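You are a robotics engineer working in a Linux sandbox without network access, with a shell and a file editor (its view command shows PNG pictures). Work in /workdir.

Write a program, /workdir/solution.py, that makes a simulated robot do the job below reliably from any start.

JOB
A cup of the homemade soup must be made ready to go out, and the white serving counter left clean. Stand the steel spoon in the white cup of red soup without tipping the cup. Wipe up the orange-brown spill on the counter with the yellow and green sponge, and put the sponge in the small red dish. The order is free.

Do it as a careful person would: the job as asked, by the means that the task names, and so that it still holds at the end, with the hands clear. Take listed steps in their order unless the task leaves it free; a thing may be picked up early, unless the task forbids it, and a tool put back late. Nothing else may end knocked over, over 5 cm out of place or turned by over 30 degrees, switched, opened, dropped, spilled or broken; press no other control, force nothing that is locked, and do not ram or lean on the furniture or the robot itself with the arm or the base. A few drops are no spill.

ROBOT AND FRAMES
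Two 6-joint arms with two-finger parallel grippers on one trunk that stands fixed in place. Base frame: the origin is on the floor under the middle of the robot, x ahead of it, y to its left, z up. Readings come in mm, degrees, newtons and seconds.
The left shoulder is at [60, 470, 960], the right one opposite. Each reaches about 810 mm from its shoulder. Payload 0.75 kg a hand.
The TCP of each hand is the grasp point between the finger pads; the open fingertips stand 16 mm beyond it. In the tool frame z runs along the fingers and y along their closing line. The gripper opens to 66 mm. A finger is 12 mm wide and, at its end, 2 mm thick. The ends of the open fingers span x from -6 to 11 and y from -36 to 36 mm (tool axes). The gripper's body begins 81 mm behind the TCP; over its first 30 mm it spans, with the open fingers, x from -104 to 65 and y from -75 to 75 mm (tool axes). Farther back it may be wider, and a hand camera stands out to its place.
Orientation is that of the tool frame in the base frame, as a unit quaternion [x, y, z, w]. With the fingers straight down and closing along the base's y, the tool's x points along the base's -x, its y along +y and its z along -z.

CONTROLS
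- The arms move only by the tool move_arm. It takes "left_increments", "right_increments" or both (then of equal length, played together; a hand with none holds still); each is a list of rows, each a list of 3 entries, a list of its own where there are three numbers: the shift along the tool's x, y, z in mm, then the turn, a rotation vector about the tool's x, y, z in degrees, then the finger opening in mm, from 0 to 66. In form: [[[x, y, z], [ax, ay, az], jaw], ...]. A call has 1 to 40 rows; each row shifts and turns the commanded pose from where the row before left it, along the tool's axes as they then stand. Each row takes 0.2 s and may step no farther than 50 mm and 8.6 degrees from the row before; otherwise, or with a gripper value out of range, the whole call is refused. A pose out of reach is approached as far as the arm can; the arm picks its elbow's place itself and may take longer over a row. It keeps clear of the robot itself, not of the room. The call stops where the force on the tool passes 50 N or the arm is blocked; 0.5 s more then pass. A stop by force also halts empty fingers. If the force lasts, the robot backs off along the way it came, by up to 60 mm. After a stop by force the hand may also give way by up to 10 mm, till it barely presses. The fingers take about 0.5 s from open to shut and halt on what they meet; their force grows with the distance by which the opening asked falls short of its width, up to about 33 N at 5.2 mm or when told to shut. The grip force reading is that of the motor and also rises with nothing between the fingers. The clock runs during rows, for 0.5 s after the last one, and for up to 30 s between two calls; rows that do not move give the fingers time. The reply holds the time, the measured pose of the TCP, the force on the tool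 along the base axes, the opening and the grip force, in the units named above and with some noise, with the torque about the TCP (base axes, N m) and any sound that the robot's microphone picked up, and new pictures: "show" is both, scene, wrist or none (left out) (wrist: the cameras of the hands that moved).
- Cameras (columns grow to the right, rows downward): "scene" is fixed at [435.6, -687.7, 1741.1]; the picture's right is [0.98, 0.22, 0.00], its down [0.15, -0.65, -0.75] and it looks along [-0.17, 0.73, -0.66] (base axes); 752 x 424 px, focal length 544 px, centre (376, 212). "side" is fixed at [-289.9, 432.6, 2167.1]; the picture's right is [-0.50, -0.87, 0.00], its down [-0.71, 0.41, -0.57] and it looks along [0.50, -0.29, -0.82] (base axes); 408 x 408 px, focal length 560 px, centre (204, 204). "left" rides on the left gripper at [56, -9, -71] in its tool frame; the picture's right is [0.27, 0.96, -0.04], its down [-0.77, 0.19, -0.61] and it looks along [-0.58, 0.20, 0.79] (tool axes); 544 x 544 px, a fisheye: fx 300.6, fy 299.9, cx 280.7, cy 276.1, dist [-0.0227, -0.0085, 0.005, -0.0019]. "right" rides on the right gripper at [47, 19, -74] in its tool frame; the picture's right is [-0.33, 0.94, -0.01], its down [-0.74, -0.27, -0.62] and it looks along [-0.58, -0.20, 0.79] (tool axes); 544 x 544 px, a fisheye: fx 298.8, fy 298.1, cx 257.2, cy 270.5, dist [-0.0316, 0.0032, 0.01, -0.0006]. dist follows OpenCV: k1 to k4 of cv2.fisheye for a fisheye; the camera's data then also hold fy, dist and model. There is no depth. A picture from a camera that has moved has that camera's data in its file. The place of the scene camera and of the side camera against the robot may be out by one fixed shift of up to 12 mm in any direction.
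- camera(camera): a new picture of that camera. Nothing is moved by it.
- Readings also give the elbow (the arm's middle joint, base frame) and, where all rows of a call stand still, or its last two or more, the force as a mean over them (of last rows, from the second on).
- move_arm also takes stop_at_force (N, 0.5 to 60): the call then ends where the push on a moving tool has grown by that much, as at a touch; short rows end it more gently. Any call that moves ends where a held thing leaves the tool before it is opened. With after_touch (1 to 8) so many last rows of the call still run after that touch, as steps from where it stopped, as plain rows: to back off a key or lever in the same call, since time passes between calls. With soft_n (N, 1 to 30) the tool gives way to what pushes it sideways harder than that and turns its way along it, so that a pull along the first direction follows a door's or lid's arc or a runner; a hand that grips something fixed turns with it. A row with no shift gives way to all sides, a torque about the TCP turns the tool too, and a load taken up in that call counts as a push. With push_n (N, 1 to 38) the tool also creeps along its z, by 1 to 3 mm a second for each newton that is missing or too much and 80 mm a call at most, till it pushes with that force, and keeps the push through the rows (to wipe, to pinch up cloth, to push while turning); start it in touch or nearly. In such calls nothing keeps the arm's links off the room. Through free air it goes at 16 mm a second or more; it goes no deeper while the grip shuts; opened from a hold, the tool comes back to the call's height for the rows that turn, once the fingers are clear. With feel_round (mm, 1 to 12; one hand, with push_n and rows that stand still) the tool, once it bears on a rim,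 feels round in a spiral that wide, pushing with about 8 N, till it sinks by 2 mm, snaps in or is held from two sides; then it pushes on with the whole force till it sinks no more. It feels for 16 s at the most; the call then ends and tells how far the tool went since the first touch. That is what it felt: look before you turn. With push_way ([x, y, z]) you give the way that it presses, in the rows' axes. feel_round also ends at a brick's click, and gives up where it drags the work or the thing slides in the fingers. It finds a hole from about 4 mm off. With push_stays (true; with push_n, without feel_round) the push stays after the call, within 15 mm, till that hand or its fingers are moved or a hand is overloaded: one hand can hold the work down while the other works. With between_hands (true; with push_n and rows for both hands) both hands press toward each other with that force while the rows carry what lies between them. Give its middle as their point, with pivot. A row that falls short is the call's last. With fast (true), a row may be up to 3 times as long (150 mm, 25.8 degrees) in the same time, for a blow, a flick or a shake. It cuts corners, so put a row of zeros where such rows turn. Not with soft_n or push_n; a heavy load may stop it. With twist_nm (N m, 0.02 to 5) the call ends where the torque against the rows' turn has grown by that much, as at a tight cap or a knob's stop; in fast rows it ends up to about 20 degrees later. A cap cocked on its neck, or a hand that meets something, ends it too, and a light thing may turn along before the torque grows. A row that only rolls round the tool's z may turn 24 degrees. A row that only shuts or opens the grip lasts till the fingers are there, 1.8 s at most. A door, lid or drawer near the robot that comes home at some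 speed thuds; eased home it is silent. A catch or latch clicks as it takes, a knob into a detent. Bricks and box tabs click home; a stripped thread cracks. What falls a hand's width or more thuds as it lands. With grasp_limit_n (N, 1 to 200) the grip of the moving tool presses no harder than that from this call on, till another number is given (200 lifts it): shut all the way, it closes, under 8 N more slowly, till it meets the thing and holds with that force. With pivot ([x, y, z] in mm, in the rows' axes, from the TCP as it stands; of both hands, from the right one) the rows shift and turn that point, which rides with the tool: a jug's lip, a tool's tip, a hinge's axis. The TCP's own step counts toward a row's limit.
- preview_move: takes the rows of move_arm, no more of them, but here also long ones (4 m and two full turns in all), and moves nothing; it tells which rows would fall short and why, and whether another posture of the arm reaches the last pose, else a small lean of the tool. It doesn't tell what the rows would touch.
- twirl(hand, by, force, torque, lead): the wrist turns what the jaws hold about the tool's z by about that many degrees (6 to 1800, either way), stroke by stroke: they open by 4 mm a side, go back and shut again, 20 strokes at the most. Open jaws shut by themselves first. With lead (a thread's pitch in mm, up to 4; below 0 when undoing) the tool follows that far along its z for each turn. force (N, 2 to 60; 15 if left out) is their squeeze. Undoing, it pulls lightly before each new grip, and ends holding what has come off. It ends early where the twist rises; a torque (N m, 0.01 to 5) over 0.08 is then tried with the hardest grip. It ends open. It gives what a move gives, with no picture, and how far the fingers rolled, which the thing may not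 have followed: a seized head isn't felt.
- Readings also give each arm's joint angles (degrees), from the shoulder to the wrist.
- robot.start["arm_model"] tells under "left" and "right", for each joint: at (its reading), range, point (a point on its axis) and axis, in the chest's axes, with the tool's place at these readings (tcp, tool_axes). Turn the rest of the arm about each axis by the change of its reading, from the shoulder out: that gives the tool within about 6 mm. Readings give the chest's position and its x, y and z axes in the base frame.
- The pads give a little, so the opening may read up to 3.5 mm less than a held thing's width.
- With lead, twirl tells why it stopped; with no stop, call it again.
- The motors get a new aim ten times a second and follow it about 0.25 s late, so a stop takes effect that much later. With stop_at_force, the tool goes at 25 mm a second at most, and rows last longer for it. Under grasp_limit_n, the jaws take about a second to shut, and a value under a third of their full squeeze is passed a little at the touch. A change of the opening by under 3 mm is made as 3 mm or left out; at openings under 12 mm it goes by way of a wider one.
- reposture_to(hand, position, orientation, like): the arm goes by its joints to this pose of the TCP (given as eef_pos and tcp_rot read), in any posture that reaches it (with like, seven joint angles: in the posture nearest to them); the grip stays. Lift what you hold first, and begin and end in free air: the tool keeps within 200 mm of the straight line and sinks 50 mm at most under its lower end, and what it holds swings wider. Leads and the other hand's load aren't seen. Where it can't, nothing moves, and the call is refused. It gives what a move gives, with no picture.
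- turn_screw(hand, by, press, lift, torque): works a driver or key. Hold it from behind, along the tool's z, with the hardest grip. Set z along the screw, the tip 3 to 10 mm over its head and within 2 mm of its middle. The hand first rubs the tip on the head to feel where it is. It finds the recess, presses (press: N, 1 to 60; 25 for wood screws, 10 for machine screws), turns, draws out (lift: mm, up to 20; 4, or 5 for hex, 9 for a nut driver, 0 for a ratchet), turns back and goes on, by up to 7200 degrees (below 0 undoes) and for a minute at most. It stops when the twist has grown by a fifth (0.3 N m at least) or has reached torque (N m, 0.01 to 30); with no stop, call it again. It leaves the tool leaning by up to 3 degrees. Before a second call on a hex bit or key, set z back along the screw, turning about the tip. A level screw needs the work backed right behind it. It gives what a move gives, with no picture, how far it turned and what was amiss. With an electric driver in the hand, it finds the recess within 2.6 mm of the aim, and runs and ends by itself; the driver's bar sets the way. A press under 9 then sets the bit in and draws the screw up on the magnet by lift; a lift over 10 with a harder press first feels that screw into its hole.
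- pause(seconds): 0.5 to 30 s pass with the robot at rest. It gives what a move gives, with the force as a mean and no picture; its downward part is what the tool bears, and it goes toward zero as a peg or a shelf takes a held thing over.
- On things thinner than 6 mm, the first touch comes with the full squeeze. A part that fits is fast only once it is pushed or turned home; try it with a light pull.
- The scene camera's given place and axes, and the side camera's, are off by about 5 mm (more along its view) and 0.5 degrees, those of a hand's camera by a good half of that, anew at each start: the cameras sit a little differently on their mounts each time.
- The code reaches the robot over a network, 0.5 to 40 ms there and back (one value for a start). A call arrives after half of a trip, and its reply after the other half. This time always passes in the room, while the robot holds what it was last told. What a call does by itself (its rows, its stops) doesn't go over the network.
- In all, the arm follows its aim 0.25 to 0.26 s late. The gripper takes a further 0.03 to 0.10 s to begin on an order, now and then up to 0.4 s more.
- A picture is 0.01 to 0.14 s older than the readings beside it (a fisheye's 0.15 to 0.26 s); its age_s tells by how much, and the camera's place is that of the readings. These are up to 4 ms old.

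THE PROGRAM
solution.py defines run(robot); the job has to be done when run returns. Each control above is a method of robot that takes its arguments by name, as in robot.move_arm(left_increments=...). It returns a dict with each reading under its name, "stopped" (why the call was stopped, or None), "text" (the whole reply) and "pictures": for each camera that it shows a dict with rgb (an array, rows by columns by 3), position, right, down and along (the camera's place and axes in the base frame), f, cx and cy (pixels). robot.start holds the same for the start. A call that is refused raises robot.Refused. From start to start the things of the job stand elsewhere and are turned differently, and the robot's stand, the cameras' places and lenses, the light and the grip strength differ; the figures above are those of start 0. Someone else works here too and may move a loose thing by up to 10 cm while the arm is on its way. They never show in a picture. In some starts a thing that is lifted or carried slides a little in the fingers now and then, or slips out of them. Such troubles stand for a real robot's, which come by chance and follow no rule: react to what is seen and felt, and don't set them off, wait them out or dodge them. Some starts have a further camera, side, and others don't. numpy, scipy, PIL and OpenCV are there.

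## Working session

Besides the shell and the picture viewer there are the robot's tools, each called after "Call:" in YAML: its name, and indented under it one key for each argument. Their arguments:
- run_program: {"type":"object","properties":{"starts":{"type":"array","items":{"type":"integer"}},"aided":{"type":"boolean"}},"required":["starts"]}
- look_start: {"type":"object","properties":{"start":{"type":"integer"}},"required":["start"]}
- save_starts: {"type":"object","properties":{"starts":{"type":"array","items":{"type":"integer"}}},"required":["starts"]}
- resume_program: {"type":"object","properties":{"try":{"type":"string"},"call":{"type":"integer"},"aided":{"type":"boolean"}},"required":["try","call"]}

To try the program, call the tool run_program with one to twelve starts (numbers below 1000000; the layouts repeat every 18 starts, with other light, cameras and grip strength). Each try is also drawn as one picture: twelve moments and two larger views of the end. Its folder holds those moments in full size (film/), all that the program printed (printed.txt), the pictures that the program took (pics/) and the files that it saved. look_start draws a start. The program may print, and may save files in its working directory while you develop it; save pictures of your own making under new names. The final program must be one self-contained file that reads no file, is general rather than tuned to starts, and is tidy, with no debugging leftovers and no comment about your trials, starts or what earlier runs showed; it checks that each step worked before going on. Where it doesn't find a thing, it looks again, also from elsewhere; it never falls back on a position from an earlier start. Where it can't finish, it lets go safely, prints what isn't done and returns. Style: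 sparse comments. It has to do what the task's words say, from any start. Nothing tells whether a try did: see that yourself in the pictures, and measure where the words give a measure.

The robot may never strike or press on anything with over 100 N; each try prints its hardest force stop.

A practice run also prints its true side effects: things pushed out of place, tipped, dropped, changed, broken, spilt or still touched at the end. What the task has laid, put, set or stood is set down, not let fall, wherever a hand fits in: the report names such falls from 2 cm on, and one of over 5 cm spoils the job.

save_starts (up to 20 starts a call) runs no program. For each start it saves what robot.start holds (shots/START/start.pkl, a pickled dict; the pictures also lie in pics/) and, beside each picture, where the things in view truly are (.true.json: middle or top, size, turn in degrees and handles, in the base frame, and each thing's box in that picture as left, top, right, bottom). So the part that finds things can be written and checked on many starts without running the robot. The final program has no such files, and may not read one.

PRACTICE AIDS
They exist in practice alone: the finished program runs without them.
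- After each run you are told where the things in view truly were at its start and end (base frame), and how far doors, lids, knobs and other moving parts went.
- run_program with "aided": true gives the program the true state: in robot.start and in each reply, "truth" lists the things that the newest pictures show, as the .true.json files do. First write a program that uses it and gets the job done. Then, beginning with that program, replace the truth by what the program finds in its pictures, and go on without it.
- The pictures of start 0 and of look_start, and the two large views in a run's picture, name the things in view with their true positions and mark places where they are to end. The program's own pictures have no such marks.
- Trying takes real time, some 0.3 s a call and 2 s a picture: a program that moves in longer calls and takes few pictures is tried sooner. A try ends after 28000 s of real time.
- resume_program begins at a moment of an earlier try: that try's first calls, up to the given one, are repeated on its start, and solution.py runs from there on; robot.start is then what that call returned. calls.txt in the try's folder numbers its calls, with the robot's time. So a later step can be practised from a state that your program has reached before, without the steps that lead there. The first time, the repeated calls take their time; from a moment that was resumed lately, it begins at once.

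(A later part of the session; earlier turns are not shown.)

```bash
cd /workdir && cat src/10_core.py src/40_scene.py src/70_run.py
```

```text
"""Wipe the spill, put the sponge in the red dish and stand the spoon in the cup of soup.

Lengths are in mm, angles in degrees, places in the base frame unless a name says otherwise.
"""
import re
from dataclasses import dataclass, replace
from itertools import product

import cv2
import numpy as np
from scipy import ndimage
from scipy.optimize import least_squares
from scipy.spatial.transform import Rotation

UP = np.array([0.0, 0.0, 1.0])
TIP = 16.0          # fingertips beyond the TCP
PAD_X = 2.5         # middle of the fingertips along the tool's x
OPEN = 66.0
RIM_OVER_SOUP = 32.0


class Trouble(Exception):
    """A step did not work."""


# ---------------------------------------------------------------- geometry

def turn(vector):
    return cv2.Rodrigues(np.radians(np.array(vector, float)))[0]


def turn_of(matrix):
    return Rotation.from_matrix(matrix).as_rotvec(degrees=True)


def norm(v):
    return float(np.linalg.norm(v))


def unit(v):
    return np.asarray(v, float) / max(norm(v), 1e-9)


def wrap(angle, period=360.0):
    return (angle + period / 2) % period - period / 2


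def heading(yaw):
    return np.array([np.cos(np.radians(yaw)), np.sin(np.radians(yaw)), 0.0])


def yaw_of(v):
    return float(np.degrees(np.arctan2(v[1], v[0])))


def at_height(p, z):
    return np.array([p[0], p[1], z], float)


def apart(a, b):
    return norm(np.asarray(a)[:2] - np.asarray(b)[:2])


def facing(yaw, pitch=0.0):
    """Fingers down and the hand camera looking toward yaw; pitch swings the fingers that way."""
    return turn([0, 0, yaw]) @ turn([0, 180 - pitch, 0])


def stepped(start, poses, step, swing):
    """Poses from start through the given ones, at most step mm and swing degrees apart."""
    out, (p0, R0) = [], start
    for p, R in poses:
        w = turn_of(R0.T @ R)
        n = max(1, int(np.ceil(max(norm(p - p0) / step, norm(w) / swing))))
        out += [(p0 + (p - p0) * i / n, R0 @ turn(w * i / n)) for i in range(1, n + 1)]
        p0, R0 = out[-1]
    return out


def corrected(p, R, jacobian, offsets):
    change = jacobian @ offsets
    return p + change[:3], turn(change[3:]) @ R


class View:
    """A picture and its camera; a hand's view follows that hand's latest calibration."""

    def __init__(self, picture, arm=None):
        self.data, self.arm = picture, arm
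        self.rgb = cv2.GaussianBlur(np.asarray(picture["rgb"], np.float32), (0, 0), 0.8)
        self.place = np.array(picture["position"], float)
        self.axes = np.array([picture[k] for k in ("right", "down", "along")], float).T
        if arm:
            self.reading, self.opening = arm.reading, arm.opening
            p, R, _ = self.reading
            self.place, self.axes = R.T @ (self.place - p), R.T @ self.axes

    def pose(self, offsets=None):
        if not self.arm:
            return self.place, self.axes
        p, R = corrected(*self.reading, self.arm.offsets if offsets is None else offsets)
        return p + R @ (self.place + self.arm.mount), R @ self.axes

    def _bend(self, theta):
        return 1 + sum(k * theta ** (2 * i + 2) for i, k in enumerate(self.data["dist"]))

    def rays(self, pixels):
        """Unit rays in the camera's own axes."""
        d = self.data
        xy = (np.atleast_2d(pixels) - [d["cx"], d["cy"]]) / [d["f"], d.get("fy", d["f"])]
        r = np.maximum(np.hypot(*xy.T), 1e-9)
        theta = np.arctan(r)
        if "dist" in d:
            for _ in range(8):
                theta = r / self._bend(theta)
        return np.c_[xy * (np.sin(theta) / r)[:, None], np.cos(theta)]

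    def project(self, points, in_tool=False):
        origin, axes = (self.place + self.arm.mount, self.axes) if in_tool else self.pose()
        d, q = self.data, (np.atleast_2d(points) - origin) @ axes
        r = np.maximum(np.hypot(q[:, 0], q[:, 1]), 1e-9)
        theta = np.minimum(np.arctan2(r, q[:, 2]), 1.4)
        size = theta * self._bend(theta) if "dist" in d else np.tan(theta)
        return q[:, :2] * (size / r)[:, None] * [d["f"], d.get("fy", d["f"])] + [d["cx"], d["cy"]]

    def on_plane(self, pixels, z):
        origin, axes = self.pose()
        rays = self.rays(pixels) @ axes.T
        return origin + rays * ((z - origin[2]) / np.minimum(rays[:, 2], -0.02))[:, None]

    def shows(self, pixels, margin=3):
        h, w = self.rgb.shape[:2]
        u, v = np.atleast_2d(pixels).T
        inside = (u >= margin) & (u < w - margin) & (v >= margin) & (v < h - margin)
        if "dist" in self.data:
            inside &= np.hypot(u - self.data["cx"], v - self.data["cy"]) < self.data["f"] * 0.98 - margin
        return inside


# ---------------------------------------------------------------- arms

# Corners of the gripper's body and of its camera, in tool axes.
BODY = np.array([[x, y, z] for x, side, z in ((-104, 30, -81), (-104, 30, -130), (-40, 75, -81), (30, 75, -81),
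                                              (72, 35, -66), (85, 35, -110)) for y in (-side, side)], float)
# How far each joint's aim must lead, either way, before friction lets it follow.
DEAD_BAND = np.array([0.1, 0.78, 0.48, 0.05, 0.08, 0.08])


class Arm:
    """One arm. Its poses are best estimates: the readings corrected by fitted joint offsets."""

    def __init__(self, robot, name):
        self.robot, self.name = robot, name
        model = robot.start["arm_model"][name]
        points = np.array(model["point"], float)
        self.shoulder = points[1] + robot.start["chest position"]
        upper, fore = points[3] - points[1], points[5] - points[3]
        self.links = norm(upper), norm(fore), norm(model["tcp"] - points[5])
        self.crook = np.degrees(np.arccos(unit(upper) @ unit(fore))) - model["at"][3]
        self.limits = np.delete(np.array(model["range"], float), 2, axis=0)
        mirror = np.sign(model["axis"][0][2])
        self.signs = np.array([mirror, 1, 1, mirror, 1, mirror])
        self.offsets, self.doubt = np.zeros(6), np.diag([1.0, 1.0, 1.3, 3.0, 3.0, 3.0]) ** 2
        self.mount, self.mounts = np.zeros(3), []
        self._read(robot.start)
        self.aim, self.slack, self.jaw, self.knocks = self.reading[:2], np.zeros(6), OPEN, 0
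        self.lens = View(robot.start["pictures"].get(name) or robot.camera(camera=name)["pictures"][name], self)

    def _read(self, reply):
        self.q = np.delete(reply[self.name + "_joint angles"], 2) * self.signs
        self.reading = (np.array(reply[self.name + "_eef_pos"], float),
                        Rotation.from_quat(reply[self.name + "_tcp_rot"]).as_matrix(), self.chain(self.q)[2])
        self.opening = float(reply[self.name + "_opening"])
        self.grip = float(reply[self.name + "_finger_force"])

    @property
    def p(self):
        return corrected(*self.reading, self.offsets)[0]

    @property
    def R(self):
        return corrected(*self.reading, self.offsets)[1]

    @property
    def tips(self):
        return self.p + self.R @ [PAD_X, 0, TIP]

    def chain(self, q):
        """The pose at joint angles q, and its change for each degree of each joint."""
        base = turn([0, 0, q[0]])
        elbow = self.shoulder + base @ turn([0, q[1] - self.crook, 0])[:, 2] * self.links[0]
        fore = base @ turn([0, q[1] + q[2], 0]) @ turn([0, 0, q[3]])
        wrist = elbow + fore[:, 2] * self.links[1]
        R = fore @ turn([0, q[4], 0]) @ turn([0, 0, q[5]])
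        p = wrist + R[:, 2] * self.links[2]
        axes = np.array([UP, base[:, 1], base[:, 1], fore[:, 2], fore[:, 1], R[:, 2]])
        levers = p - np.array([self.shoulder, self.shoulder, elbow, wrist, wrist, wrist])
        return p, R, np.r_[np.radians(np.cross(axes, levers)).T, axes.T]

    def joints(self, p, R):
        """Joint angles for a pose, elbow up and wrist unflipped; None where it is too far."""
        upper, fore, hand = self.links
        wrist = p - R[:, 2] * hand - self.shoulder
        d = norm(wrist)
        if not 150 < d < upper + fore - 1 or norm(wrist[:2]) < 100:
            return None
        line = np.degrees(np.arccos(wrist[2] / d))
        first = line - np.degrees(np.arccos((upper ** 2 + d ** 2 - fore ** 2) / (2 * upper * d)))
        second = line + np.degrees(np.arccos((fore ** 2 + d ** 2 - upper ** 2) / (2 * fore * d)))
        W = (turn([0, 0, yaw_of(wrist)]) @ turn([0, second, 0])).T @ R
        return np.array([yaw_of(wrist), first + self.crook, second - first - self.crook, yaw_of(W[:, 2]),
                         np.degrees(np.arccos(np.clip(W[2, 2], -1, 1))), yaw_of([-W[2, 0], W[2, 1]])]) - self.offsets

    def margin(self, p, R):
        """Degrees left to the nearest joint limit, straight elbow or straight wrist."""
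        q = self.joints(p, R)
        if q is None:
            return -90.0
        return min((q - self.limits[:, 0]).min(), (self.limits[:, 1] - q).min(),
                   q[2] + self.crook - 12, q[4] - 10)

    def _aimed(self, poses):
        for pose in poses:
            before, after = self.joints(*self.aim), self.joints(*pose)
            if before is not None and after is not None:
                self.slack = np.clip(self.slack + after - before, -DEAD_BAND, DEAD_BAND)
            self.aim = pose

    def play(self, aims, step=35.0, swing=7.5, rest=0):
        """Command the given poses, which are in terms of the readings."""
        aims = stepped(self.aim, aims, step, swing)
        aims += (aims[-1:] or [self.aim]) * rest
        while aims:
            part = aims[:40]
            rows = [[(R0.T @ (p - p0)).tolist(), turn_of(R0.T @ R).tolist(), self.jaw]
                    for (p0, R0), (p, R) in zip([self.aim] + part, part)]
            reply = self.robot.move_arm(**{self.name + "_increments": rows})
            self._read(reply)
            stopped = reply["stopped"] or ("out of reach" in reply["text"] and "a pose is out of reach")
            self._aimed([self.reading[:2]] if stopped else part)
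            if not stopped:
                aims = aims[40:]
                continue
            if "left the tool" not in stopped:
                self.knocks += "force" in stopped
                raise Trouble(stopped)
            # Yielding foam gives this stop too, so it is checked elsewhere whether a thing is still held.
            row = re.search(r"row (\d+)", stopped)
            aims = stepped(self.aim, aims[max(1, int(row[1])) if row else 1:], 45, 8.4)

    def aim_for(self, p, R):
        q = self.joints(p, R)
        if q is None:
            raise Trouble("a pose is out of reach")
        return corrected(p, R, self.chain(q)[2], -self.offsets)

    def route(self, start, goal):
        """Poses from start to goal: straight where the joints allow it, else evenly by the joints."""
        line, q0, q1 = stepped(start, [goal], 34, 7.3), self.joints(*start), self.joints(*goal)
        q0 = self.q if q0 is None else q0
        if min(self.margin(*pose) for pose in line) > 1.5:
            if np.abs(np.diff([q0] + [self.joints(*pose) for pose in line], axis=0)).max() < 25:
                return line
        if self.margin(*goal) < 0:
            raise Trouble("a pose is out of reach")
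        return [self.chain(q + self.offsets)[:2] for q in np.linspace(q0, q1, int(norm(q1 - q0) / 6) + 2)[1:]]

    def lifted(self, p, R, by, pivot=(0, 0, 0)):
        """A pose so much higher; where the arm is too short, the fingers lean outward about a point of the tool."""
        axis = heading(yaw_of(p - self.shoulder) - 90)
        for height, lean in product(np.linspace(by, 0, 6)[:-1], range(0, int(min(by / 2, 40)) + 1, 2)):
            leaned = turn(axis * lean) @ R
            pose = p + UP * height + (R - leaned) @ pivot, leaned
            if self.margin(*pose) > 2:
                return pose
        return p, R

    def move(self, p, R, **pace):
        self.play([self.aim_for(*pose) for pose in self.route((self.p, self.R), (p, R))], **pace)

    def travel(self, p, R, floor, load=(), **pace):
        """Go to a pose such that, between its ends, the hand and its load stay above a height."""
        points = np.array([*BODY, [0, -36, TIP], [0, 36, TIP], *load])

        def lowest(pose):
            return pose[0][2] + (points @ pose[1][2]).min()

        here, best = (self.p, self.R), None
        for extra in (2, 25, 60, 120):
            start, end = (self.lifted(*pose, max(0.0, floor + extra - lowest(pose))) for pose in (here, (p, R)))
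            middle = self.route(start, end)
            low = min(map(lowest, middle))
            if best is None or low > best[0] + 5:
                best = low, start, middle
            if low >= floor - 5:
                break
        _, start, middle = best
        poses = [start] * (norm(start[0] - here[0]) > 1) + middle + self.route(middle[-1], (p, R))
        self.play([self.aim_for(*pose) for pose in poses], **pace)

    def nudge(self, p, R, **pace):
        """Move each joint's aim by what it lacks of a pose, which makes up for sag and friction."""
        goal, now, aimed = (self.joints(*pose) for pose in (self.aim_for(p, R), self.reading[:2], self.aim))
        if goal is None or now is None or aimed is None or np.abs(goal - now).max() > 70:
            raise Trouble("a pose is out of reach")
        lead = aimed - now + np.where(np.abs(goal - now) > 0.2, np.sign(goal - now) * DEAD_BAND - self.slack, 0)
        ends = np.clip([now, goal] + np.clip(lead, -3.5, 3.5) + self.offsets, *(self.limits + [0.5, -0.5]).T)
        self.play([self.chain(q)[:2] for q in ends], **pace)

    def settle(self, p, R, within=1.5, tries=4):
        for done in range(4):
            off = norm(p - self.p)
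            if (off < within and norm(turn_of(R @ self.R.T)) < 1.0) or (done >= tries and off < 12):
                break
            self.nudge(p, R, step=12, rest=1)
        if norm(p - self.p) > 12:
            raise Trouble("the hand does not get to its place")

    def rise(self, by):
        p, R = self.lifted(self.p, self.R, by)
        self.play([(self.aim[0] + p - self.p, R @ self.R.T @ self.aim[1])], step=15, swing=4)

    def set_jaw(self, jaw, rest=3):
        self.jaw = float(jaw)
        self.play([], rest=rest)

    def look(self):
        """A picture from the hand once the arm has come to rest."""
        for _ in range(4):
            before = self.reading[0]
            self.play([], rest=1)
            if norm(self.reading[0] - before) < 1.5:
                break
        return View(self.robot.camera(camera=self.name)["pictures"][self.name], self)


# ---------------------------------------------------------------- the workplace

MODELS = {"sponge": SPONGE, "dish": DISH, "cup": SOUP}
CLEAR_HEIGHT = 175.0    # over all that stands on the counter
JOINT_DRIFT = np.diag([0.15, 0.4, 0.4, 0.6, 0.8, 0.6]) ** 2


def filled(corners):
    """Some corners and the middles between them."""
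    return np.unique((corners[:, None] + corners[None]).reshape(-1, 3) / 2, axis=0)


def finger_points(opening, side):
    corners = [[7.5, 0, 16], [-2, 0, 16], [7.5, 2, 16], [-2, 2, 16], [18, 0, -48], [-14, 0, -48], [17, 36, -25],
               [-10, 36, -25], [22, 44, -50], [-14, 44, -50], [20, 0, -80], [20, 44, -80]]
    return filled((np.array(corners, float) + [0, opening / 2, 0]) * [1, side, 1])


def free_sight(arm, opening, load):
    """The pixels of a hand's camera that neither its fingers nor its load cover."""
    covered = np.zeros(arm.lens.rgb.shape[:2], np.uint8)
    for points in finger_points(opening, -1), finger_points(opening, 1), filled(np.array(load)):
        cv2.fillConvexPoly(covered, cv2.convexHull(arm.lens.project(points, True).astype(np.int32)), 1)
    return cv2.dilate(covered, np.ones((21, 21))) == 0


def share_seen(arm, free, points, p, R):
    pixels = arm.lens.project((points - p) @ R, in_tool=True)
    return float(np.mean(sample(free, pixels) & arm.lens.shows(pixels, 20)))


def leaning(arm, place, yaw, out=0.0, aside=0.0):
    """An orientation whose fingers lean away from the shoulder and to its left by so much."""
    bearing = yaw_of(place - arm.shoulder)
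    return turn(heading(bearing - 90) * out + heading(bearing) * aside) @ facing(yaw)


def upright(arm, place, in_tool, yaw, out=0.0, aside=0.0, room=4.0, slant=np.eye(3)):
    """The least leaning pose that has a place at the given point of the tool frame.

    slant is how the hand is turned against what it holds, which is then what is kept upright."""
    for extra in range(0, 61, 3):
        for swing in (0, -12, 12):
            R = leaning(arm, place, yaw + swing, out + extra, aside) @ slant
            if arm.margin(place - R @ in_tool, R) > room:
                return place - R @ in_tool, R
    raise Trouble("a place is out of reach")


class Scene:
    """What is known of the counter and the things on it."""

    def __init__(self, robot):
        self.robot = robot
        self.arms = [Arm(robot, "left"), Arm(robot, "right")]
        self.fixed = [name for name in ("scene", "side") if name in robot.start["pictures"]]
        self.level, self.level_doubt = self.arms[0].shoulder[2] - 10, 40.0
        self.things, self.spots, self.searches = {}, [], []
        views = [View(robot.start["pictures"][name]) for name in self.fixed]
        for name in ("sponge", "dish", "cup", "spill", "spoon"):
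            self.pick_out(name, views)

    def place(self, name):
        return at_height(self.things[name].centre, self.level)

    def middle(self):
        return at_height(np.mean(self.spots, axis=0) if self.spots else [400, 200], self.level)

    def nearest_arm(self, *places):
        return min(self.arms, key=lambda arm: max(apart(arm.shoulder, place) for place in places))

    def overhang(self, point):
        """How far a point lies outside the part of the counter on which things were seen."""
        hull = cv2.convexHull(np.array(self.spots, np.float32)[:, :2].copy())
        return max(0.0, -cv2.pointPolygonTest(hull, (float(point[0]), float(point[1])), True))

    def pick_out(self, name, views, near=None, radius=650.0):
        """Look for a thing in some pictures and note where it is."""
        if near is None:
            near = self.middle()
        found = []
        for view in views:
            if name == "spoon":
                found.append(find_spoon(view, near, radius, self.plausible))
            elif name == "spill":
                found += find_stains(view, near, radius, 600)
            else:
                found.append((find_slab(view, MODELS[name], near, radius * 1.15) or [None])[0])
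        found = [thing for thing in found if thing and self.plausible(thing.centre)]
        if not found:
            return False
        if name == "spoon":
            found.sort(key=lambda spoon: self.overhang(spoon.centre) / 2500 - spoon.score)
        else:
            if name == "spill":
                found.sort(key=lambda stain: -len(stain.points))
            self.spots.append(found[0].centre)
        self.things[name] = found[0]
        return True

    def plausible(self, places):
        """Whether places are in reach and, once enough things are found, near one of them."""
        def gap(others):
            return np.min([np.linalg.norm((places - other)[..., :2], axis=-1) for other in others], axis=0)

        return (gap(arm.shoulder for arm in self.arms) < 790) & (len(self.spots) < 4 or gap(self.spots) < 390)

    def fixed_views(self):
        return [View(self.robot.camera(camera=name)["pictures"][name]) for name in self.fixed]

    def follow(self, name):
        """Whether the fixed cameras show a thing still where it was measured; if elsewhere, that is noted."""
        known = self.things[name]
        stays = self.pick_out(name, self.fixed_views()) and apart(known.centre, self.things[name].centre) < 35
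        if stays:
            self.things[name] = known
        return stays

    def park(self, arm):
        home = at_height(arm.shoulder + [240, 0, 0], self.level + 225)
        if norm(arm.p - home) > 60:
            arm.travel(home, facing(0), self.level + CLEAR_HEIGHT)

    def make_room(self, arm):
        for other in self.arms:
            if other is not arm:
                self.park(other)

    def view_of(self, arm, place, distance, yaw=None, out=0.0, aside=0.0, floor=95.0):
        """Bring the empty hand's camera over a place and take a picture."""
        yaw = yaw_of(place - arm.shoulder) if yaw is None else yaw
        p, R = upright(arm, place, [12, 0, distance], yaw, out, aside)
        arm.jaw = OPEN
        arm.travel(p, R, self.level + self.level_doubt + (floor if apart(arm.p, p) < 300 else CLEAR_HEIGHT))
        view = arm.look()
        calibrate(arm, view)
        return view

    def search(self, name, by_hand=False):
        """Find a thing anew: by the fixed cameras, with the arms out of their way, then from the hands."""
        self.things.pop(name, None)
        if not by_hand:
            if self.pick_out(name, self.fixed_views()):
                return
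            self.make_room(None)
            if self.pick_out(name, self.fixed_views()):
                return
        places = [self.place(other) for other in ("cup", "spill", "dish", "sponge", "spoon") if other in self.things]
        for place in places + [at_height([420, y], self.level) for y in (-150, 150, 450)]:
            arm = self.nearest_arm(place)
            self.make_room(arm)
            for swing in (-45, 45):
                view = self.view_of(arm, place, 260, yaw_of(place - arm.shoulder) + swing)
                if self.pick_out(name, [view], place, 320):
                    return
        raise Trouble(f"the {name} is nowhere to be seen")

    def need(self, name):
        if name not in self.things:
            self.searches.append(name)
            self.search(name, by_hand=self.searches.count(name) % 2 == 0)
        return self.place(name)

    def measure(self, arm, name, stations):
        """Measure a thing from some stations, each a distance, a turn and two leans of the hand."""
        self.need(name)
        gauge = Gauge(self, arm, name)
        for distance, swing, out, aside in stations * 2:
            place = self.things[name].centre
            gauge.add(self.view_of(arm, place, distance + self.level_doubt, yaw_of(place - arm.shoulder) + swing,
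                                   out, aside))
            if len(gauge.sightings) >= len(stations):
                return gauge
        del self.things[name]
        raise Trouble(f"the {name} cannot be measured")


class Gauge:
    """Gathers one hand's views of a thing; starts afresh when they show that it has been moved."""

    def __init__(self, scene, arm, name, size=None):
        self.scene, self.arm, self.name, self.sightings = scene, arm, name, []
        self.prior = arm.offsets, arm.doubt + JOINT_DRIFT, (scene.level, scene.level_doubt)
        self.size, self.size_doubt = (np.array(MODELS[name].usual), 0.04) if size is None else (size, 0.01)

    def add(self, view, least=0.45):
        scene, model, known = self.scene, MODELS[self.name], self.scene.things[self.name]
        found, fresh = find_slab(view, model, scene.place(self.name), 160, least), []
        if found:
            fresh = [([(view, found[1], type(model).miss)], guess) for guess in (found[0], known)]
        mouth = find_mouth(view, known) if model is SOUP else None
        if mouth is not None:
            fresh.append(([(view, mouth, Soup.miss_mouth)], known))
        joined = [(self.sightings[-3:] + newest, guess) for newest, guess in fresh if self.sightings and guess is known]
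        return self.adopt(joined) or self.adopt(fresh)

    def adopt(self, trials):
        """Take over the best of some fits, if it is good and agrees with what is known of the arm."""
        scene, fits = self.scene, []
        for sightings, guess in trials:
            shape, offsets, doubt, miss = fit_shape(sightings, replace(guess, size=self.size), *self.prior,
                                                    self.size_doubt)
            change = offsets - self.prior[0]
            surprise = change @ np.linalg.solve(self.prior[1], change)
            note(self.name, len(sightings), sightings[-1][2].__name__[5:], shape.centre, shape.yaw, shape.size, offsets, "miss", miss, surprise)  #DEV
            if miss < 1.8 and surprise < 30:
                fits.append((miss, sightings, shape, offsets, doubt))
        if fits:
            _, self.sightings, shape, self.arm.offsets, self.arm.doubt = min(fits, key=lambda fit: fit[0])
            scene.things[self.name], scene.level = shape, shape.counter
            scene.level_doubt = min(self.prior[2][1], 12.0 if len(self.sightings) == 1 else 4.0)
        return bool(fits)


# ---------------------------------------------------------------- the job

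def run(robot):
    def attempt(step, *arguments):
        try:
            step(*arguments)
        except (Trouble, robot.Refused) as trouble:
            print("Trouble:", trouble)
            return False
        return True

    def carry_out(job):
        for _ in range(20):
            if attempt(job.work):
                return
            if job.arm:
                attempt(job.back_off)
                if job.arm.knocks > 2:
                    break
        if job.arm:
            job.arm.knocks = 0
            if not attempt(job.let_go):
                attempt(job.arm.set_jaw, OPEN)
                attempt(job.arm.rise, 60)

    scene = Scene(robot)
    jobs = Wiper(scene), Server(scene)
    for job in jobs:
        carry_out(job)
    for arm in scene.arms:
        attempt(scene.park, arm)
    undone = [part for job in jobs for part in job.undone()]
    print("Not done: " + "; ".join(undone) if undone else "The job is done.")
```

```bash
cd /workdir && cat src/50_sponge.py
```

```text
# ---------------------------------------------------------------- the sponge

GRIP_DEPTH = 23.0       # fingertips below the sponge's top
SQUEEZE = 40.0
DISH_FLOOR = 4.0


class Wiper:
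    """Takes the sponge, wipes with it and puts it in the dish."""

    def __init__(self, scene):
        self.scene, self.arm = scene, None
        self.sole = self.slant = None       # the held sponge's underside and its turn, against the tool
        self.sizes, self.rounds = {}, 0
        self.clean = self.stowed = False

    def undone(self):
        return ["the spill is not wiped up"] * (not self.clean) + ["the sponge is not in the dish"] * (not self.stowed)

    def load(self, spare=4.5):
        corner = np.array([*self.sizes["sponge"] / 2, SPONGE.height]) + spare
        return [self.sole + corner * signs @ self.slant for signs in product((-1, 1), (-1, 1), (-1, 0))]

    def check_hold(self):
        if self.arm.grip < 1.5:
            self.arm.play([], rest=2)
        if self.arm.grip < 1.5:
            self.scene.things["sponge"].centre = at_height(self.arm.p, self.scene.level + SPONGE.height)
            self.sole = None
            raise Trouble("the sponge has slipped out")

    def survey(self):
        scene = self.scene
        self.arm = scene.nearest_arm(*(scene.need(name) for name in ("sponge", "spill", "dish")))
        scene.make_room(self.arm)
        scene.measure(self.arm, "dish", [(170, 0, 0, 0), (150, 35, 20, 0), (150, -35, 5, 15)])
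        if not self.inspect():
            scene.search("spill", by_hand=True)
            self.inspect()
        self.sizes["dish"] = scene.things["dish"].size

    def inspect(self):
        """Look over the spill's place with the empty hand; tells whether a stain is there."""
        return self.note_stains(self.scene.view_of(self.arm, self.scene.place("spill"), 140), 110)

    def note_stains(self, view, radius):
        stains = find_stains(view, self.scene.place("spill"), radius, 8)
        note("stains", [(len(s.points), s.centre) for s in stains])  #DEV
        if stains:
            points = np.concatenate([stain.points for stain in stains])
            self.scene.things["spill"] = Stain(extent(points)[0], points)
        return bool(stains)

    def take(self):
        scene, arm = self.scene, self.arm
        level = scene.level
        gauge = scene.measure(arm, "sponge", [(130, 0, 10, 0)])
        sponge = scene.things["sponge"]
        overview = gauge.sightings[-1][0]
        bearing = yaw_of(sponge.centre - arm.shoulder)
        yaw = bearing + wrap(sponge.yaw - bearing, 180)
        for height in (80, 45, 30, 30, 30, 30):
            before, yaw = sponge.centre, yaw + wrap(sponge.yaw - yaw, 180)
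            p, R = upright(arm, sponge.centre + UP * height, [PAD_X, 0, 0], yaw, room=2)
            arm.travel(p, R, scene.level + min(height + 10, 80))
            arm.settle(p, R, 4, 2)
            if not gauge.add(arm.look()):
                raise Trouble("the sponge is not under the hand")
            sponge = scene.things["sponge"]
            if apart(before, sponge.centre) > 20:
                raise Trouble("the sponge has been moved")
            if height == 30 and apart(before, sponge.centre) < 4:
                break
        else:
            raise Trouble("the sponge does not stay in its place")
        self.sizes["sponge"], self.stowed = sponge.size, False
        try:
            top = self.straddle(sponge, yaw + wrap(sponge.yaw - yaw, 180), overview)
        except Trouble:
            self.withdraw(sponge.centre[2])
            raise
        self.sole = arm.R.T @ (top.centre - UP * SPONGE.height * top.scale - arm.p) * [1, 0, 1]
        self.slant = facing(yaw_of(-arm.R[:, 0])).T @ arm.R
        if scene.things["dish"].distance(sponge.centre)[0] < 20:
            scene.level = level
        arm.set_jaw(SQUEEZE, 5)
        arm.rise(35)
        self.check_hold()

    def straddle(self, sponge, yaw, overview):
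        """The sponge is as wide as the open fingers, so they are worked over it like a shoehorn:
        one goes down beside it and pushes it along while the other rolls down over the far edge."""
        arm, ground = self.arm, self.scene.place("sponge")
        image = balanced(overview, ground, 130)

        def room(way):
            strip = [ground + way * d + heading(yaw) * s for d in range(45, 100, 6) for s in range(-45, 46, 15)]
            reach = arm.margin(sponge.centre + way * 30, turn(np.cross(way, UP) * 16) @ facing(yaw))
            return np.mean(sample(image, overview.project(strip)).min(axis=1) > 0.4) + np.clip(reach, -8, 5) / 10

        way = max((heading(yaw + 90), heading(yaw - 90)), key=room)
        R = upright(arm, sponge.centre + way * 28, [0, 0, 0], yaw, room=2)[1]

        def pose(roll, along, depth):
            rolled, half = turn(np.cross(way, UP) * roll) @ R, OPEN / 2 * np.sign(way @ R[:, 1])
            first_tip = sponge.centre + way * (along - OPEN / 2) - UP * depth
            return first_tip - rolled @ [PAD_X, -half, TIP], rolled

        arm.settle(*pose(16, -8, -6))
        arm.settle(*pose(16, -8, 11), within=2)
        for stage in ((16, 3, 12), (11, 7, 13), (6, 10, 14), (0, 14, 16), (0, 20, 17), (0, 26, 19)):
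            arm.nudge(*pose(*stage), step=4)
        for _ in range(3):
            self.loosen()
            arm.settle(*pose(0, 27, GRIP_DEPTH), tries=3)
            top = self.seen_top(98, 4.5)
            if top and top.centre[2] - arm.tips[2] > GRIP_DEPTH - 7 and abs((top.centre - arm.p) @ arm.R[:, 1]) < 5:
                return top
        raise Trouble("the fingers did not get down beside the sponge")

    def seen_top(self, share, within):
        """The sponge's top at the open fingers, if so many percent of its outline show it level and undented."""
        arm, view = self.arm, self.arm.look()
        image = balanced(view, at_height(arm.p, self.scene.level), 130)
        green = blobs(greenness(image) > np.maximum(0.02, 0.15 * image[..., 1]), 5000)
        if not green:
            return None
        origin, axes = view.pose()
        rays = view.rays(border(max(green, key=np.sum))) @ axes.T

        def top(x):
            return replace(SPONGE, centre=arm.tips + x[:3], yaw=yaw_of(arm.R[:, 0]) + x[3], size=self.sizes["sponge"])

        def misses(x):
            return top(x).miss(origin, rays) * norm(arm.tips - origin)

        limits = np.array([60, 60, 40, 60])
        fit = least_squares(misses, np.zeros(4), loss="soft_l1", bounds=(-limits, limits)).x
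        note("top", arm.R.T @ fit[:3], arm.tips[2] + fit[2] - self.scene.level, np.percentile(np.abs(misses(fit)), [50, 90, 98]))  #DEV
        return top(fit) if np.percentile(np.abs(misses(fit)), share) < within else None

    def loosen(self):
        """A brief squeeze: the fingers open faster than the foam follows, which frees it."""
        self.arm.set_jaw(OPEN - 8, 2)
        self.arm.set_jaw(OPEN, 2)

    def withdraw(self, height):
        """Leave the sponge, whose top is at that height, though it clings between the open fingers.

        They shift their hold up to its top, so that it slips from their tips as they open."""
        arm = self.arm
        p, R = arm.p + UP * (height - arm.tips[2]), arm.R
        arm.set_jaw(OPEN)
        self.sole = None
        if arm.p[2] < p[2] - 8:
            for depth in (16, 10):
                arm.settle(at_height(p, max(arm.p[2], p[2] - depth)), R, 2, 3)
                self.loosen()
            arm.set_jaw(OPEN - 18)
            arm.settle(p + UP * 3, R, 2, 3)
            truly_sponge("lifted", arm.p - p)  #DEV
            arm.set_jaw(OPEN)
        for _ in range(3):
            arm.settle(p + UP * 13, R, 3, 3)
            top = self.seen_top(90, 2.2)
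            truly_sponge("left", arm.p - p)  #DEV
            if top and top.centre[2] < arm.tips[2] - 3:
                break
            self.strip_off(p, R)
        arm.rise(60)

    def strip_off(self, p, R):
        """Each fingertip in turn holds the sponge down while the other pulls free of it."""
        self.loosen()
        self.arm.set_jaw(OPEN - 22)
        for roll in (20, -20, 20):
            rolled = R @ turn([roll, 0, 0])
            if self.arm.margin(p, rolled) > 1:
                self.arm.settle(p + UP * 4 + (R - rolled)[:, 2] * TIP, rolled, 2, 2)
        self.arm.settle(p + UP * 13, R, 2, 2)
        self.arm.set_jaw(OPEN)

    def glance(self, points, toward, tried=()):
        """A picture of some points past the held sponge, from over the counter and not at a yaw already tried."""
        arm, middle = self.arm, points.mean(axis=0)
        free, best = free_sight(arm, SQUEEZE, self.load(0)), None
        way, now = unit(at_height(toward - middle, 0)), yaw_of(-arm.R[:, 0])
        for distance, height, yaw, out in product((70, 100, 130, 160), (80, 120, 160), range(0, 360, 15), (0, 15, 30)):
            place = at_height(middle + way * distance, self.scene.level + height)
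            R = leaning(arm, place, yaw, out)
            p = place - R @ self.sole
            if arm.margin(p, R) > 5:
                merit = (share_seen(arm, free, points, p, R) - abs(wrap(yaw - now)) / 1500 - height / 1500 - out / 300
                         - 0.4 * sum(abs(wrap(yaw - other)) < 35 for other in tried))
                if best is None or merit > best[0]:
                    best = merit, p, R
        if best is None:
            raise Trouble("there is no place to look from")
        note("glance", best[0])  #DEV
        arm.travel(best[1], best[2], self.scene.level + 75, self.load())
        view = arm.look()
        self.check_hold()
        return view

    def wipe(self):
        scene, arm = self.scene, self.arm
        stain, place = scene.things["spill"], scene.place("spill")
        radius = np.clip(max(apart(point, place) for point in stain.points[::5]) - 8, 18, 45)
        far = place + unit(at_height(place - arm.shoulder, 0)) * radius
        R = upright(arm, far + UP * 10, self.sole, yaw_of(-arm.R[:, 0]), room=3, slant=self.slant)[1]
        p = place - R @ self.sole - UP * min(3 + 2 * self.rounds, 9)
        self.rounds += 1
        arm.travel(p + UP * 30, R, scene.level + 25, self.load())
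        self.check_hold()
        arm.settle(p, R, 2, 3)
        for angle in range(0, 721, 45):
            arm.nudge(p + heading(angle) * radius, R, step=8)
            note("w", arm.p - p, arm.grip)  #DEV
            self.check_hold()
        arm.nudge(p, R, step=8)
        arm.rise(45)
        self.check_hold()
        rim = np.array([place + heading(a) * (radius + 25) for a in range(0, 360, 20)])
        self.clean = not self.note_stains(self.glance(rim, scene.place("dish")), 90)

    def put_away(self):
        scene, arm = self.scene, self.arm
        gauge, tried = Gauge(scene, arm, "dish", self.sizes["dish"]), []
        for _ in range(5):
            before = scene.things["dish"]
            if gauge.add(self.glance(before.outline(), scene.place("spill"), tried)):
                if apart(before.centre, scene.things["dish"].centre) < 8:
                    break
            else:
                tried.append(yaw_of(-arm.R[:, 0]))
                if scene.follow("dish") and len(tried) > 2:
                    break
        else:
            raise Trouble("the dish is not to be seen")
        self.set_down(scene.place("dish") + UP * DISH_FLOOR, scene.things["dish"].yaw)

    def set_down(self, place, yaw):
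        scene, arm = self.scene, self.arm
        bearing = yaw_of(place - arm.shoulder)
        R = upright(arm, place + UP * 35, self.sole, bearing + wrap(yaw - bearing, 180), room=2, slant=self.slant)[1]
        p = place - R @ self.sole
        arm.travel(p + UP * 30, R, scene.level + 34, self.load())
        arm.settle(p + UP * 18, R, 2, 3)
        arm.look()  #DEV
        self.check_hold()
        arm.settle(p, R, 2, 3)
        sponge = scene.things["sponge"]
        sponge.centre, sponge.yaw = place + UP * SPONGE.height * sponge.scale, yaw
        self.withdraw(sponge.centre[2])

    def is_in_dish(self):
        scene = self.scene
        view = scene.view_of(self.arm, scene.place("dish"), 150)
        Gauge(scene, self.arm, "dish", self.sizes["dish"]).add(view)
        sponge, dish = find_slab(view, SPONGE, scene.place("dish") + UP * DISH_FLOOR, 200), scene.things["dish"]
        if not sponge:
            return False
        note("in dish", sponge[0].centre - dish.centre, dish.distance(sponge[0].outline()).max())  #DEV
        scene.things["sponge"] = sponge[0]
        return dish.distance(sponge[0].outline()).max() < -1

    def work(self):
        if "dish" not in self.sizes:
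            self.survey()
        if self.sole is None:
            self.take()
        for _ in range(4):
            if not self.clean:
                self.wipe()
        self.put_away()
        self.stowed = self.is_in_dish()
        self.clean = not self.inspect()
        if self.undone():
            raise Trouble(" and ".join(self.undone()))

    def back_off(self):
        if self.sole is None:
            self.arm.set_jaw(OPEN)
        self.arm.rise(np.clip(self.scene.level + 100 - self.arm.p[2], 0, 70))

    def let_go(self):
        if self.sole is not None:
            self.set_down(self.scene.place("sponge"), self.scene.things["sponge"].yaw)
```

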